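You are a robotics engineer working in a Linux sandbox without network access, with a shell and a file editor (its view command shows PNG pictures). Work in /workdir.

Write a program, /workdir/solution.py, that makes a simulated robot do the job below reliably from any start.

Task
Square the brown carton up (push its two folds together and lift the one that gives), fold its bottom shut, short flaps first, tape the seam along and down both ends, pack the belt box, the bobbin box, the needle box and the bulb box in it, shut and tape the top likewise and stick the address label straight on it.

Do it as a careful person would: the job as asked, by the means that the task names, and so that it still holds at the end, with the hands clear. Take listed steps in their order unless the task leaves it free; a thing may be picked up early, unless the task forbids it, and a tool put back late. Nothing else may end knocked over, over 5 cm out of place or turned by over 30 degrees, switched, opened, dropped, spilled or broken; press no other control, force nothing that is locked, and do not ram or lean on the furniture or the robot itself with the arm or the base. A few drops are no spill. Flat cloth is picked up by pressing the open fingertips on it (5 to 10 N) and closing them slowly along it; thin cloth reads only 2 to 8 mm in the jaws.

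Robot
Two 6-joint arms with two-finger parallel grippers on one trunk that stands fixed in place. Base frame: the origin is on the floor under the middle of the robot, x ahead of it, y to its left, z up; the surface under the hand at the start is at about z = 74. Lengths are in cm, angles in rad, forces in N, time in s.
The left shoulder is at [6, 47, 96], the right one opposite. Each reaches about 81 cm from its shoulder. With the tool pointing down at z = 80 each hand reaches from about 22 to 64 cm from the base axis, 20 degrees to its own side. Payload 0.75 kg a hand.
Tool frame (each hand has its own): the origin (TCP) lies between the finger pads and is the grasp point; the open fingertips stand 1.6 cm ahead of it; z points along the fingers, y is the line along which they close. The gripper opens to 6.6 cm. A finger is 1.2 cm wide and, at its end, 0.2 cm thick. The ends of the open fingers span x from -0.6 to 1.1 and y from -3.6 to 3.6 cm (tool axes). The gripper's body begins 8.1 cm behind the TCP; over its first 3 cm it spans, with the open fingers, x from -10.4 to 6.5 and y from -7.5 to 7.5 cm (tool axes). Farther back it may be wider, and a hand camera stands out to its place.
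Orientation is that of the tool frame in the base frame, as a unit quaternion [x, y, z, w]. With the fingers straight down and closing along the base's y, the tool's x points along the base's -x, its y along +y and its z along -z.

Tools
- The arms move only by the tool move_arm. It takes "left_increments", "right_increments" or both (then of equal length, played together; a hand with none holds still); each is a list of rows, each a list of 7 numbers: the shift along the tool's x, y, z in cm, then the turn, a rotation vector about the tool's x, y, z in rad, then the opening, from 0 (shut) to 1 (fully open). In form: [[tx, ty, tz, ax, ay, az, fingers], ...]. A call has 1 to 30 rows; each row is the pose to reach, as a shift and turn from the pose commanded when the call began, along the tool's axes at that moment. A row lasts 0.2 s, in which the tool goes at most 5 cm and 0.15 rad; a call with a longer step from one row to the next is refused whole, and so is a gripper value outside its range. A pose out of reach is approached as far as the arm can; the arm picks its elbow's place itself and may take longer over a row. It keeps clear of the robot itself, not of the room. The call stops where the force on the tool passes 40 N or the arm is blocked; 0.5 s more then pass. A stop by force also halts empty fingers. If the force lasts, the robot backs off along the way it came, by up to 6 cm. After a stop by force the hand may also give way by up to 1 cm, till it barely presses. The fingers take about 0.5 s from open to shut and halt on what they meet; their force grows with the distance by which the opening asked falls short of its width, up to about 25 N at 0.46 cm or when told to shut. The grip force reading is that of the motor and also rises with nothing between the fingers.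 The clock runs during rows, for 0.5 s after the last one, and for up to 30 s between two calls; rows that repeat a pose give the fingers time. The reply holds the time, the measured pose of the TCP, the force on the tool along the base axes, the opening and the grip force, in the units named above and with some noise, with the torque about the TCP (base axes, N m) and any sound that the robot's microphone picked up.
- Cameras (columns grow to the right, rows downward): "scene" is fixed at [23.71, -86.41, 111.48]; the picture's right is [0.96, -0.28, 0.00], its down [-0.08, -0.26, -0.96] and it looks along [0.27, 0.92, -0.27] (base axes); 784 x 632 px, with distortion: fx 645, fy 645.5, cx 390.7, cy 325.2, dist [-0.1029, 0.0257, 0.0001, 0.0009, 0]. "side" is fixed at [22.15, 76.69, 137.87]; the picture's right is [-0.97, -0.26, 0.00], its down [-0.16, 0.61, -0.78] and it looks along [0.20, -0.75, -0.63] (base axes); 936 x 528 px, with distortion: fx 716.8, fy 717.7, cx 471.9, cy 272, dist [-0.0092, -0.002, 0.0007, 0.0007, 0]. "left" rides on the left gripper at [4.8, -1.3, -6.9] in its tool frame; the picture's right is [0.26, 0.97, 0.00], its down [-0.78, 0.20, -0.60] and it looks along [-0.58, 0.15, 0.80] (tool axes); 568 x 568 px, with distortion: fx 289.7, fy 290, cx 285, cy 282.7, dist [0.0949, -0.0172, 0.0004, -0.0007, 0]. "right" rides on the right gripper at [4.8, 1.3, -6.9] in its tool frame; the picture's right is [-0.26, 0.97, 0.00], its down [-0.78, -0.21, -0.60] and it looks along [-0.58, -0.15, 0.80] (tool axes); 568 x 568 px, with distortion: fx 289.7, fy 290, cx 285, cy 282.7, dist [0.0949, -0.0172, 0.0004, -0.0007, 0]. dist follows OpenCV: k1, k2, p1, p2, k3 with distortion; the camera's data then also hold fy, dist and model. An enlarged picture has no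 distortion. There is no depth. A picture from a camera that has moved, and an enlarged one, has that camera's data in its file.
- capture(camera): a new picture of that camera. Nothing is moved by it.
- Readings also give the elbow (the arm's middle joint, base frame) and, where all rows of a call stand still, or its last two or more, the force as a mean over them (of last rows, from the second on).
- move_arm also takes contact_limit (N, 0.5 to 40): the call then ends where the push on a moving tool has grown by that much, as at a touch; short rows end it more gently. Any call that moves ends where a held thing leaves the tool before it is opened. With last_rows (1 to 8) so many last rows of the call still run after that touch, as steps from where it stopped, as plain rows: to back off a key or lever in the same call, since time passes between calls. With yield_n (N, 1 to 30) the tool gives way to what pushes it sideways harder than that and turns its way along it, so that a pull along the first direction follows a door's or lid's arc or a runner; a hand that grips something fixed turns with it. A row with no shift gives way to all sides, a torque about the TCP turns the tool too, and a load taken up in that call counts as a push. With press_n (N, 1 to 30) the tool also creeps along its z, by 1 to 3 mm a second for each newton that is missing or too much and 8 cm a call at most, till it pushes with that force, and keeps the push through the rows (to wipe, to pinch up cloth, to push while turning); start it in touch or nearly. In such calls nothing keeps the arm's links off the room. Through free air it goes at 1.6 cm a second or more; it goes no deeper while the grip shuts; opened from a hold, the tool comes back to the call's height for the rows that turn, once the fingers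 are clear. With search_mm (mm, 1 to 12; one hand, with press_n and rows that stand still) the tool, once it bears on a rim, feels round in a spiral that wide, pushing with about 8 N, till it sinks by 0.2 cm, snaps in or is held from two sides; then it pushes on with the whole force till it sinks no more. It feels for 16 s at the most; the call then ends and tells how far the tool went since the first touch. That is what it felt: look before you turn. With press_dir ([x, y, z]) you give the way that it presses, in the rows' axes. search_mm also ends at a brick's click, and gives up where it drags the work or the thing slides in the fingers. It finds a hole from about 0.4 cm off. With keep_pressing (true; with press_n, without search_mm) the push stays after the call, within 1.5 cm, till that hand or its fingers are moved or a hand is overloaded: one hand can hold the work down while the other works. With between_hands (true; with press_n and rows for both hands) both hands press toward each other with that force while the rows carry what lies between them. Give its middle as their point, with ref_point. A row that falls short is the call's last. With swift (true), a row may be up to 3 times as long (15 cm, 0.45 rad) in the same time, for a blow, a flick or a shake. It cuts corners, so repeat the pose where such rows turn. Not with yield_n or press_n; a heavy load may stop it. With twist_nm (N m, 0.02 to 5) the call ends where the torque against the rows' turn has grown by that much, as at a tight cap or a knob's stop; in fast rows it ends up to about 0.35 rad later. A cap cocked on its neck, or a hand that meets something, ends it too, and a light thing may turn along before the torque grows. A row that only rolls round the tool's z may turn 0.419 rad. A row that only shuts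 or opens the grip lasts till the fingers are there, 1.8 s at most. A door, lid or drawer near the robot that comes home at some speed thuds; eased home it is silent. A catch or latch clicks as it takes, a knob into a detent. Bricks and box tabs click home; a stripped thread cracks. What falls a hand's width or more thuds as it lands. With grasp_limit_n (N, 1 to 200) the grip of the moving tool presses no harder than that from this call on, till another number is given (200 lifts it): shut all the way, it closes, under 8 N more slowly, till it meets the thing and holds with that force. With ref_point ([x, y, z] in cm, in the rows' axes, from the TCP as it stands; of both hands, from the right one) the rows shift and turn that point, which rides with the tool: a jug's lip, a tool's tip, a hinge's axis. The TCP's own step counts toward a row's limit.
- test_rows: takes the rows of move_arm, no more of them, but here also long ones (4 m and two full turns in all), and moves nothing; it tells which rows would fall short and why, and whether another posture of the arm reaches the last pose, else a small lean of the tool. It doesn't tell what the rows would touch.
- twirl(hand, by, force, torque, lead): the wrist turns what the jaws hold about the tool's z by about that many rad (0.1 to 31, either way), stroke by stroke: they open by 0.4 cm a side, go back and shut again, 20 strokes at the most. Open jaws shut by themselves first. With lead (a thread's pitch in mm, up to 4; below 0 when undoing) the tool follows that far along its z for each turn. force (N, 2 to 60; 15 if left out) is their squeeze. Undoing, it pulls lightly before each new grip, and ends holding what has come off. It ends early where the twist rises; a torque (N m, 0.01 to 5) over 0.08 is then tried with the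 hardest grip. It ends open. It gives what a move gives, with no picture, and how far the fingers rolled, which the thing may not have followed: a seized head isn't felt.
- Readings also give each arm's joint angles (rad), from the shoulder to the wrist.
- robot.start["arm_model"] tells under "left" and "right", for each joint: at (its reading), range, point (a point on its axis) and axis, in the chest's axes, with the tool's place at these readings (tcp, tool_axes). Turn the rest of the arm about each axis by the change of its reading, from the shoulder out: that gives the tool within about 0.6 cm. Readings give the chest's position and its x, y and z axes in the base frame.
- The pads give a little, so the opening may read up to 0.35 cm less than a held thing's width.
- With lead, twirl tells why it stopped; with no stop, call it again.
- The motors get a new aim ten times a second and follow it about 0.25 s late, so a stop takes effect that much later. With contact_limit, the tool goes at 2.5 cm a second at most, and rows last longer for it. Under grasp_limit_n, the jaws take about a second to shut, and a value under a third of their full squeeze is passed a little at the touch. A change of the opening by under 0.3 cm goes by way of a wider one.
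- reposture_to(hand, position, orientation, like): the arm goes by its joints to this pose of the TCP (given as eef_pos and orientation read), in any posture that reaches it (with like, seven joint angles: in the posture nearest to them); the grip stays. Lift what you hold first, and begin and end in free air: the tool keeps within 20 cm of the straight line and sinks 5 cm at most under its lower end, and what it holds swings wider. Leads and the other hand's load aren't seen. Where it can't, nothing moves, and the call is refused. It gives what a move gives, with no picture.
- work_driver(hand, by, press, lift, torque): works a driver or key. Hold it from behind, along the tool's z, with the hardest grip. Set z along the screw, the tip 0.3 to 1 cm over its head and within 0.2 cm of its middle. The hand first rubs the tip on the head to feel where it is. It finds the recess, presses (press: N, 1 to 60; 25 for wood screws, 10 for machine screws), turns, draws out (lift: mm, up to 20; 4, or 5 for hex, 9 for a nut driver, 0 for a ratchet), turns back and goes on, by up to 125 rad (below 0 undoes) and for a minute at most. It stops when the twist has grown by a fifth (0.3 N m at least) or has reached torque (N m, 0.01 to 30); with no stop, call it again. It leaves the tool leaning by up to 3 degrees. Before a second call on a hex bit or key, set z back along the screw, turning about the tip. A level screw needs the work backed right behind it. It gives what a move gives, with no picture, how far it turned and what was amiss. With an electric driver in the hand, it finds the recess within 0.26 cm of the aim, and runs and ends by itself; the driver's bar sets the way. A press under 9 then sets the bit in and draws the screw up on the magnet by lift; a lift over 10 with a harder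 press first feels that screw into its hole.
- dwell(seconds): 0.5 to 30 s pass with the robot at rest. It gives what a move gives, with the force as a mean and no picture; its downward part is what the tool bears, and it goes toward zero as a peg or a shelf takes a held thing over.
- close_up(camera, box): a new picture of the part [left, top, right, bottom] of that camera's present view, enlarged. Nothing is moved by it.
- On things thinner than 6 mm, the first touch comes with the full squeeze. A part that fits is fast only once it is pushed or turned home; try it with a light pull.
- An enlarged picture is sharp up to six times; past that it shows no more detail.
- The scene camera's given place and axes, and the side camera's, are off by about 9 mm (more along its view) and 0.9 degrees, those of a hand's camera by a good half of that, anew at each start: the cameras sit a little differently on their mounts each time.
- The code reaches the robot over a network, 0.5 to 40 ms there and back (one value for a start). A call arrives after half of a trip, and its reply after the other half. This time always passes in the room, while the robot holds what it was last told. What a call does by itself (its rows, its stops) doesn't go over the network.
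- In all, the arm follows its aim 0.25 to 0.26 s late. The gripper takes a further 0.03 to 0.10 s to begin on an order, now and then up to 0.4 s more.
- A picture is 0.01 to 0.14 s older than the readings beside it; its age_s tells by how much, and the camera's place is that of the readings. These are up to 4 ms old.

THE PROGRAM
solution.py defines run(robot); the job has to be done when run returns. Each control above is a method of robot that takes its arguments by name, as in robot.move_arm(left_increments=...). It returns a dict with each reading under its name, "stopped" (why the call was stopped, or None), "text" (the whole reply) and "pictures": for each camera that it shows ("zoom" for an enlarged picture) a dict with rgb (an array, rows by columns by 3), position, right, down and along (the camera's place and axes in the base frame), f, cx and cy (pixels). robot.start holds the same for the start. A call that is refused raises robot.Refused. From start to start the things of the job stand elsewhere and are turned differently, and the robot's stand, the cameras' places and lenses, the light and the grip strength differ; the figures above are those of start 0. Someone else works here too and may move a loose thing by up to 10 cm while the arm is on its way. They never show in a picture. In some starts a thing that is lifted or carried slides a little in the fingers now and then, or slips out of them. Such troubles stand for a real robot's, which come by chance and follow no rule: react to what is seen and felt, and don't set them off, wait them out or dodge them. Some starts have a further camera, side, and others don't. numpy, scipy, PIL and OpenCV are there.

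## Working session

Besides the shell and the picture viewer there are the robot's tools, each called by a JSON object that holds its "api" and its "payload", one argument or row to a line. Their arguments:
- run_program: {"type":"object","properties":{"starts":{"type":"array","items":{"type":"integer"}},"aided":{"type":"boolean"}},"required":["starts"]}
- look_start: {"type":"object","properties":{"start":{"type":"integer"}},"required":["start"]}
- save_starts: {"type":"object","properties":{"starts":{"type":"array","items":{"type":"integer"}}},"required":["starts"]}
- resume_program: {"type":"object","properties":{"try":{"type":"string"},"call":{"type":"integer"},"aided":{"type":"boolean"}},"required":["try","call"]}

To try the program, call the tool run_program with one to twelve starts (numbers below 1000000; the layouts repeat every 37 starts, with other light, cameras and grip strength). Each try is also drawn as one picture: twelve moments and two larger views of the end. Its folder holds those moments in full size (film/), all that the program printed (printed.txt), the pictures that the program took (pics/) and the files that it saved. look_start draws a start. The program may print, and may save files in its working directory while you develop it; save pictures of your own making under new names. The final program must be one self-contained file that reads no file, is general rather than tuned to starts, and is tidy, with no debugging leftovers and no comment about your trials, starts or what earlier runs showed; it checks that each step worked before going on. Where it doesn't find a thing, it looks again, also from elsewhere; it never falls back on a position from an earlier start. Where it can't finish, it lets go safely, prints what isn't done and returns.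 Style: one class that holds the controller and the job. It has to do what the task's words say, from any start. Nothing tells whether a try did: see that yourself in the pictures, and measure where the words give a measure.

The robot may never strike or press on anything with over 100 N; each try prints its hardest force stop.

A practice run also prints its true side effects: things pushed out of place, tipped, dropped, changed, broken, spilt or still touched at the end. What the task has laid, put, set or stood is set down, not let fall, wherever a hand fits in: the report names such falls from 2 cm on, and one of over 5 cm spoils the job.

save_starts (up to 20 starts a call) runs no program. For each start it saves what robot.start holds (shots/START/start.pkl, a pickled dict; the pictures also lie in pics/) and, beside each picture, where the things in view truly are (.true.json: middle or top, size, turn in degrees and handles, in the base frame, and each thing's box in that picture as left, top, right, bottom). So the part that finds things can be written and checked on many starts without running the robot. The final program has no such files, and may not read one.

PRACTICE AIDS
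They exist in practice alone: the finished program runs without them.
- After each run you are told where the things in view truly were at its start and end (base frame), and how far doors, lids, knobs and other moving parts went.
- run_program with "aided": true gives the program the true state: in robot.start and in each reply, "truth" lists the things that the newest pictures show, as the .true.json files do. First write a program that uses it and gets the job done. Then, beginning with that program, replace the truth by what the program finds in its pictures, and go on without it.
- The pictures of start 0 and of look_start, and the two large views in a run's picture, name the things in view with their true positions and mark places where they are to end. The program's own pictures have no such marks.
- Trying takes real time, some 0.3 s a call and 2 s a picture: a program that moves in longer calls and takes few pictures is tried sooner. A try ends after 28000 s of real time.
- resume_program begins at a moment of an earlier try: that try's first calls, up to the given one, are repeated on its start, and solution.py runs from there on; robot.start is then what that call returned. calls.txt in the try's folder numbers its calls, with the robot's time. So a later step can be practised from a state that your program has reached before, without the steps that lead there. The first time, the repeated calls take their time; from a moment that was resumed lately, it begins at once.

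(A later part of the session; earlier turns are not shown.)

View /workdir/tmp/m.png

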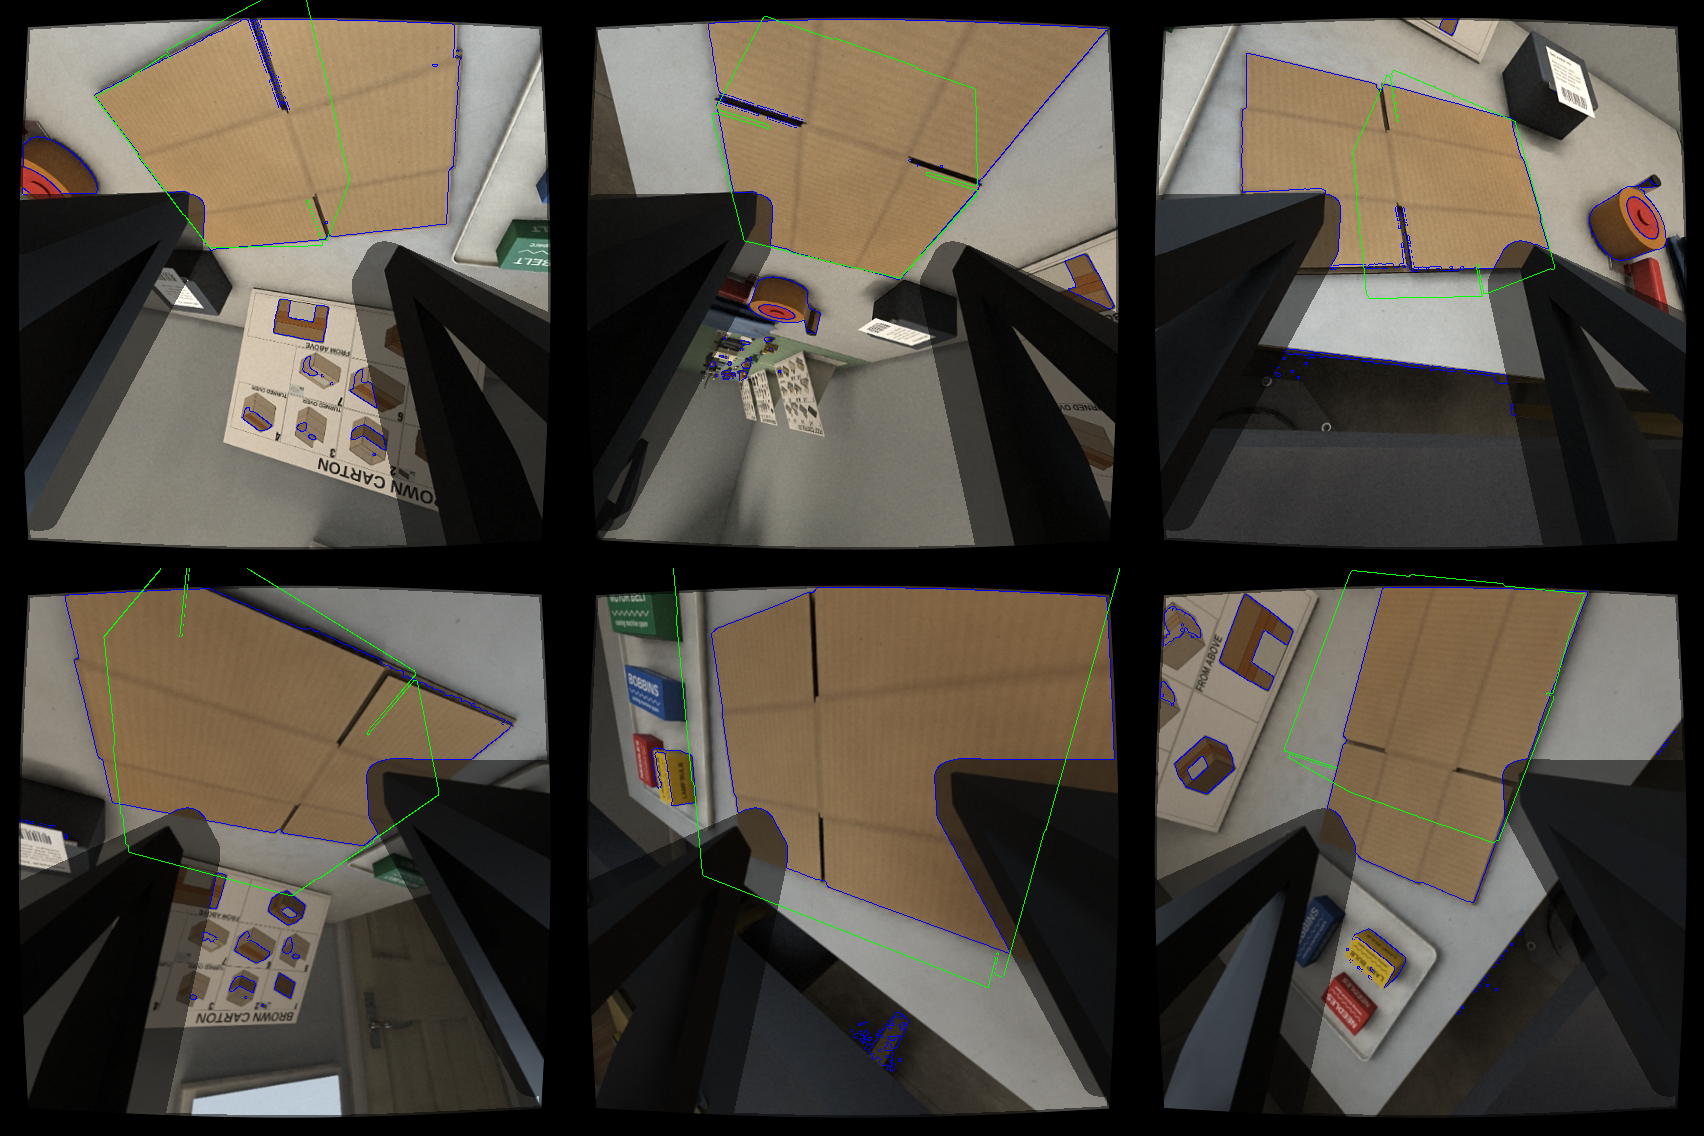

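```bash
cd /workdir; wc -l lib/*.py; cat lib/see.py; cat tmp/c1.py
```

```text
   43 lib/base.py
  404 lib/core.py
   90 lib/ctl.py
  105 lib/dev.py
   18 lib/dj.py
  175 lib/job.py
   30 lib/job0.py
  150 lib/see.py
   26 lib/vis.py
 1041 total
from core import *
from scipy.ndimage import map_coordinates

HALF = np.array([11.17, 7.67])
HINGE = (4.75, 5.1)
FLAP, BOARD = 7.5, 0.35
CUBE = np.array([(x, y, z) for x in (-1, 1) for y in (-1, 1) for z in (-1, 1)], float)
CUBE_EDGES = np.array([(i, j) for i in range(8) for j in range(i) if np.abs(CUBE[i] - CUBE[j]).sum() == 2])
# hue's middle and half width in degrees, least saturation
COLOURS = {"brown": (31, 15, 0.28), "red": (0, 16, 0.42), "green": (145, 35, 0.25), "blue": (218, 22, 0.36), "yellow": (48, 10, 0.55)}


def frame(xy, azimuth, z):
    return pose([xy[0], xy[1], z], rot(Z * rad(azimuth)))


def heading(T):
    return np.degrees(np.arctan2(T[1, 0], T[0, 0]))


def corners(solids):
    return np.array([apply(T, CUBE * half) for T, half in solids])


def carton_parts(K, upper=(0, 0), lower=0, skew=90):
    """Walls and flaps as blocks. K is in the sleeve's middle, x along the long walls, z through it toward the upper flaps;
    upper holds the angles of the short and the long ones, or of all four; the lower ones stand straight at 0 or are shut at 90."""
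    d, h = 7.5 * np.cos(rad(skew)), 7.5 * np.sin(rad(skew))
    ring = np.array([[11 + d, -h, 0], [11 - d, h, 0], [-11 - d, h, 0], [-11 + d, -h, 0]])
    parts = {}
    for i, (a, b) in enumerate(zip(ring, np.roll(ring, -1, 0))):
        kind, width = i % 2, np.linalg.norm(b - a)
        out = np.cross(b - a, Z) / width
        middle, name = (a + b + out * BOARD) / 2, f"carton {('short', 'long')[kind]} %s {i}"
        parts[name % "wall"] = K @ pose(middle, axes(Z, out)), np.array([width / 2, BOARD / 2, HINGE[kind]])
        for part, up, f in (("flap", Z, rad(upper[i % len(upper)])), ("foot", -Z, rad(lower))):
            along = up * np.cos(f) - out * np.sin(f)
            parts[name % part] = (K @ pose(middle + up * HINGE[kind] + along * FLAP / 2, axes(along, out * np.cos(f) + up * np.sin(f))),
                                  np.array([width - FLAP_INSET[kind], BOARD, FLAP]) / 2)
    return parts


FLAP_INSET = [0.7, 0.4]


def lying(x, y, azimuth, skew):
    """The frame of the carton that lies on a long wall; x, y is that wall's middle, the azimuth points to the top flaps."""
    return frame((x, y), azimuth, TABLE + BOARD) @ pose([0, -7.5 * np.cos(rad(skew)), 7.5 * np.sin(rad(skew))], np.c_[Y, Z, X])


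def project(view, points, T=None):
    T = view["pose"] if T is None else T
    p = (np.asarray(points, float) - T[:3, 3]) @ T[:3, :3]
    return p[..., :2] / np.maximum(p[..., 2:], 0.5) * view["focal"] + view["centre"]


def silhouette(view, bodies, T=None):
    """The mask that convex bodies, given by their corners, cover in a view."""
    mask = np.zeros(view["rgb"].shape[:2], np.uint8)
    for outline in project(view, bodies, T):
        cv2.fillConvexPoly(mask, cv2.convexHull(np.round(np.clip(outline, -3e4, 3e4) * 16).astype(np.int32)), 1, shift=4)
    return mask


def sample(image, uv, outside=0.0, order=1):
    return map_coordinates(image, [uv[..., 1], uv[..., 0]], order=order, cval=outside, output=np.float32)


def colour_map(view, colour):
    """How much each pixel looks like a colour, from 0 to 1."""
    if colour not in view:
        rgb = cv2.GaussianBlur(view["rgb"].astype(np.float32) / view["white"], (0, 0), 0.8)
        hue, saturation, value = cv2.split(cv2.cvtColor(rgb, cv2.COLOR_RGB2HSV))
        middle, width, least = COLOURS[colour]
        view[colour] = (np.clip((width - np.abs((hue - middle + 180) % 360 - 180)) / 6 + 0.5, 0, 1)
                        * np.clip((saturation * value / (value + 0.04) - least) / 0.2 + 0.5, 0, 1) * ~view["hidden"])
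    return view[colour]


def outline_matches(view, bodies, colour, reach, T=None):
    """Points on the outline of blocks, as edge and share along it, with the nearest border of the colour and its normal."""
    ends = project(view, bodies, T)[:, CUBE_EDGES].reshape(-1, 2, 2)
    lengths = np.linalg.norm(ends[:, 1] - ends[:, 0], axis=1)
    counts = np.minimum(lengths // 7, 30).astype(int)
    edge = np.repeat(np.arange(len(ends)), counts)
    share = (np.arange(len(edge)) - np.repeat(np.cumsum(counts) - counts, counts) + 0.5) / counts[edge]
    along = (ends[:, 1] - ends[:, 0])[edge]
    uv, normal = ends[edge, 0] + along * share[:, None], along[:, ::-1] * [1, -1] / lengths[edge, None]
    mask = cv2.morphologyEx(silhouette(view, bodies, T), cv2.MORPH_CLOSE, np.ones((7, 7), np.uint8))
    side = sample(mask, uv - normal * 1.6, 1, 0) - sample(mask, uv + normal * 1.6, 1, 0)
    keep = (side != 0) & (sample(view["hidden"], uv, 1, 0) == 0)
    edge, share, uv, normal = edge[keep], share[keep], uv[keep], normal[keep] * side[keep, None]
    steps = np.arange(-reach - 2, reach + 2.1, 0.5)
    rays = uv[:, None] + normal[:, None] * steps[:, None]
    profile, blind = sample(colour_map(view, colour), rays), sample(view["hidden"], rays, 1, 0)
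    fall = (profile[:, :-8] - profile[:, 8:]) * (1 - np.maximum(blind[:, :-8], blind[:, 8:]))
    best = (fall * (1 - 0.3 * np.abs(steps[4:-4]) / reach)).argmax(1)
    near = np.maximum(fall - 0.2, 0) * (np.abs(np.arange(fall.shape[1]) - best[:, None]) <= 6)
    found = fall[np.arange(len(best)), best] > 0.45
    border = uv + normal * (near @ steps[4:-4] / (near.sum(1) + 1e-9))[:, None]
    return edge[found], share[found], border[found], normal[found], len(found)


def fit_outline(views, shape, guess, spread, colour, cameras=None, reaches=(30, 16, 8, 4)):
    """Adjusts numbers till the outline of shape(numbers) lies on the colour's border in all views.
    Gives the numbers and, for each view, how many outline points agree and how many were in sight."""
    x = guess = np.array(guess, float)
    cameras = cameras or (lambda x: [view["pose"] for view in views])
    for reach in reaches:
        bodies = corners(shape(x))
        matches = [outline_matches(view, bodies, colour, reach, T) for view, T in zip(views, cameras(x))]

        def misses(x):
            ends = corners(shape(x))[:, CUBE_EDGES].reshape(-1, 2, 3)
            return [((project(view, ends[edge, 0] + (ends[edge, 1] - ends[edge, 0]) * share[:, None], T) - border) * normal).sum(1)
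                    for view, T, (edge, share, border, normal, _) in zip(views, cameras(x), matches)]

        miss = np.concatenate(misses(x))
        slope = np.array([(np.concatenate(misses(x + d)) - miss) / 1e-3 for d in np.diag(spread) * 1e-3]).T
        step, scale = np.zeros(len(x)), reach / 4
        for attempt in range(8):
            weight = 1 / (1 + ((miss + slope @ step) / (scale * max(4 - attempt, 1))) ** 2) / (3 * scale) ** 2
            step = -np.linalg.solve((slope.T * weight) @ slope + np.eye(len(x)), (slope.T * weight) @ miss + (x - guess) / spread)
        x = x + step * spread
    return x, np.array([((np.abs(miss) < 2).sum(), match[4]) for miss, match in zip(misses(x), matches)])


class Eyes(Arms):
    def develop(self, camera, picture, q=None, opening=1.0):
        """A picture without distortion, with its camera's pose and the parts that the fingers hide."""
        focal, centre = np.array([picture["f"], picture.get("fy", picture["f"])]), np.array([picture["cx"], picture["cy"]])
        lens = np.array([[focal[0], 0, centre[0]], [0, focal[1], centre[1]], [0, 0, 1]]), np.array(picture.get("dist", np.zeros(5)), float)
        view = {"camera": camera, "rgb": cv2.undistort(picture["rgb"], *lens), "focal": focal, "centre": centre, "joints": q}
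        hidden = (cv2.undistort(np.full(picture["rgb"].shape[:2], 255, np.uint8), *lens) < 255).astype(np.uint8)
        if camera in HANDS:
            view["pose"] = self.fk(camera, q + self.offset[camera]) @ self.mount[camera]
            points = hand_spheres(opening)[:40, :3]
            fingers = np.array([points[points[:, 1] * s > 0] + Y * s * 0.01 for s in (-1, 1)])
            hidden |= cv2.dilate(silhouette(view, fingers, self.mount[camera]), cv2.getStructuringElement(cv2.MORPH_ELLIPSE, (31, 31)))
        else:
            view["pose"] = self.mount.get(camera, camera_pose(picture))
        view["hidden"] = cv2.dilate(hidden, np.ones((5, 5), np.uint8)) > 0
        spots = project(view, np.array(grid(np.arange(29, 62, 1.5), np.arange(-50, 45, 1.5), (TABLE,)))[:, :3]).round().astype(int)
        spots = spots[sample(view["hidden"], spots, 1, 0) == 0]
        seen = view["rgb"][spots[:, 1], spots[:, 0]].astype(np.float32)
        seen = seen[(np.ptp(seen, axis=1) < 0.24 * seen.max(1)) & (seen.max(1) > 70)]
        if len(seen) > 60 and camera not in self.white:
            self.white[camera] = np.median(seen, 0)
        view["white"] = self.white.get(camera, np.full(3, 150, np.float32))
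        return view
import sys,pickle,time; sys.path.insert(0,'/workdir/lib')
from see import *
import see
np.set_printoptions(precision=2,suppress=True,linewidth=200)
def load(s):
    st,log=pickle.load(open(f'/workdir/runs/066_start{s}/views.pkl','rb'))
    class R: start=st
    c=Eyes(R);c.white={}
    return c,st,[dict(c.develop(h,p,q),drift=d) for h,q,d,p in log]
def draw(v,bodies,colour='brown',T=None):
    im=v['rgb'][...,::-1].copy();im[v['hidden']]//=2
    e=cv2.Canny((colour_map(v,colour)>.5).astype(np.uint8)*255,50,100)>0;im[e]=(255,0,0)
    e=cv2.Canny(silhouette(v,bodies,T)*255,50,100)>0;im[e]=(0,255,0);return im
TRUE={0:(46.5,1.4,3.3),7:(43.9,-7.6,14.7)}
if __name__=='__main__':
  for s in(0,7):
    c,st,V=load(s);print(c.white)
    shape=lambda x:carton_parts(lying(*x[:3],2)).values()
    def cams(x):
        m={h:c.mount[h]@pose(x[9+12*i:12+12*i],rot(x[12+12*i:15+12*i])) for i,h in enumerate(HANDS)};o={h:x[3+12*i:9+12*i] for i,h in enumerate(HANDS)}
        return [c.fk(v['camera'],v['joints']+o[v['camera']])@m[v['camera']] for v in V]
    arm=np.r_[rad([1.2,1,1,2,3,3]),[.4]*3,rad([.5]*3)]
    t=time.time();x,q=fit_outline(V,shape,np.r_[np.array(TRUE[s])+[1,1,2],np.zeros(24)],np.r_[3,3,5,arm,arm],'brown',cams,(40,30,16,8,4,4));print(time.time()-t)
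    print(x[:3],TRUE[s],q.sum(0))
    for i in(0,1):print(np.degrees(x[3+12*i:9+12*i]),x[9+12*i:12+12*i],np.degrees(x[12+12*i:15+12*i]))
    print((q[:,0]/q[:,1]).round(1));pickle.dump((x,cams(x)),open(f'/workdir/tmp/c1_{s}.pkl','wb'))
    B=corners(shape(x));ims=[draw(v,B,T=T) for v,T in list(zip(V,cams(x)))[::14]]
    cv2.imwrite('/workdir/tmp/m.png',np.vstack([np.hstack(ims[:3]),np.hstack(ims[3:6])]))
```

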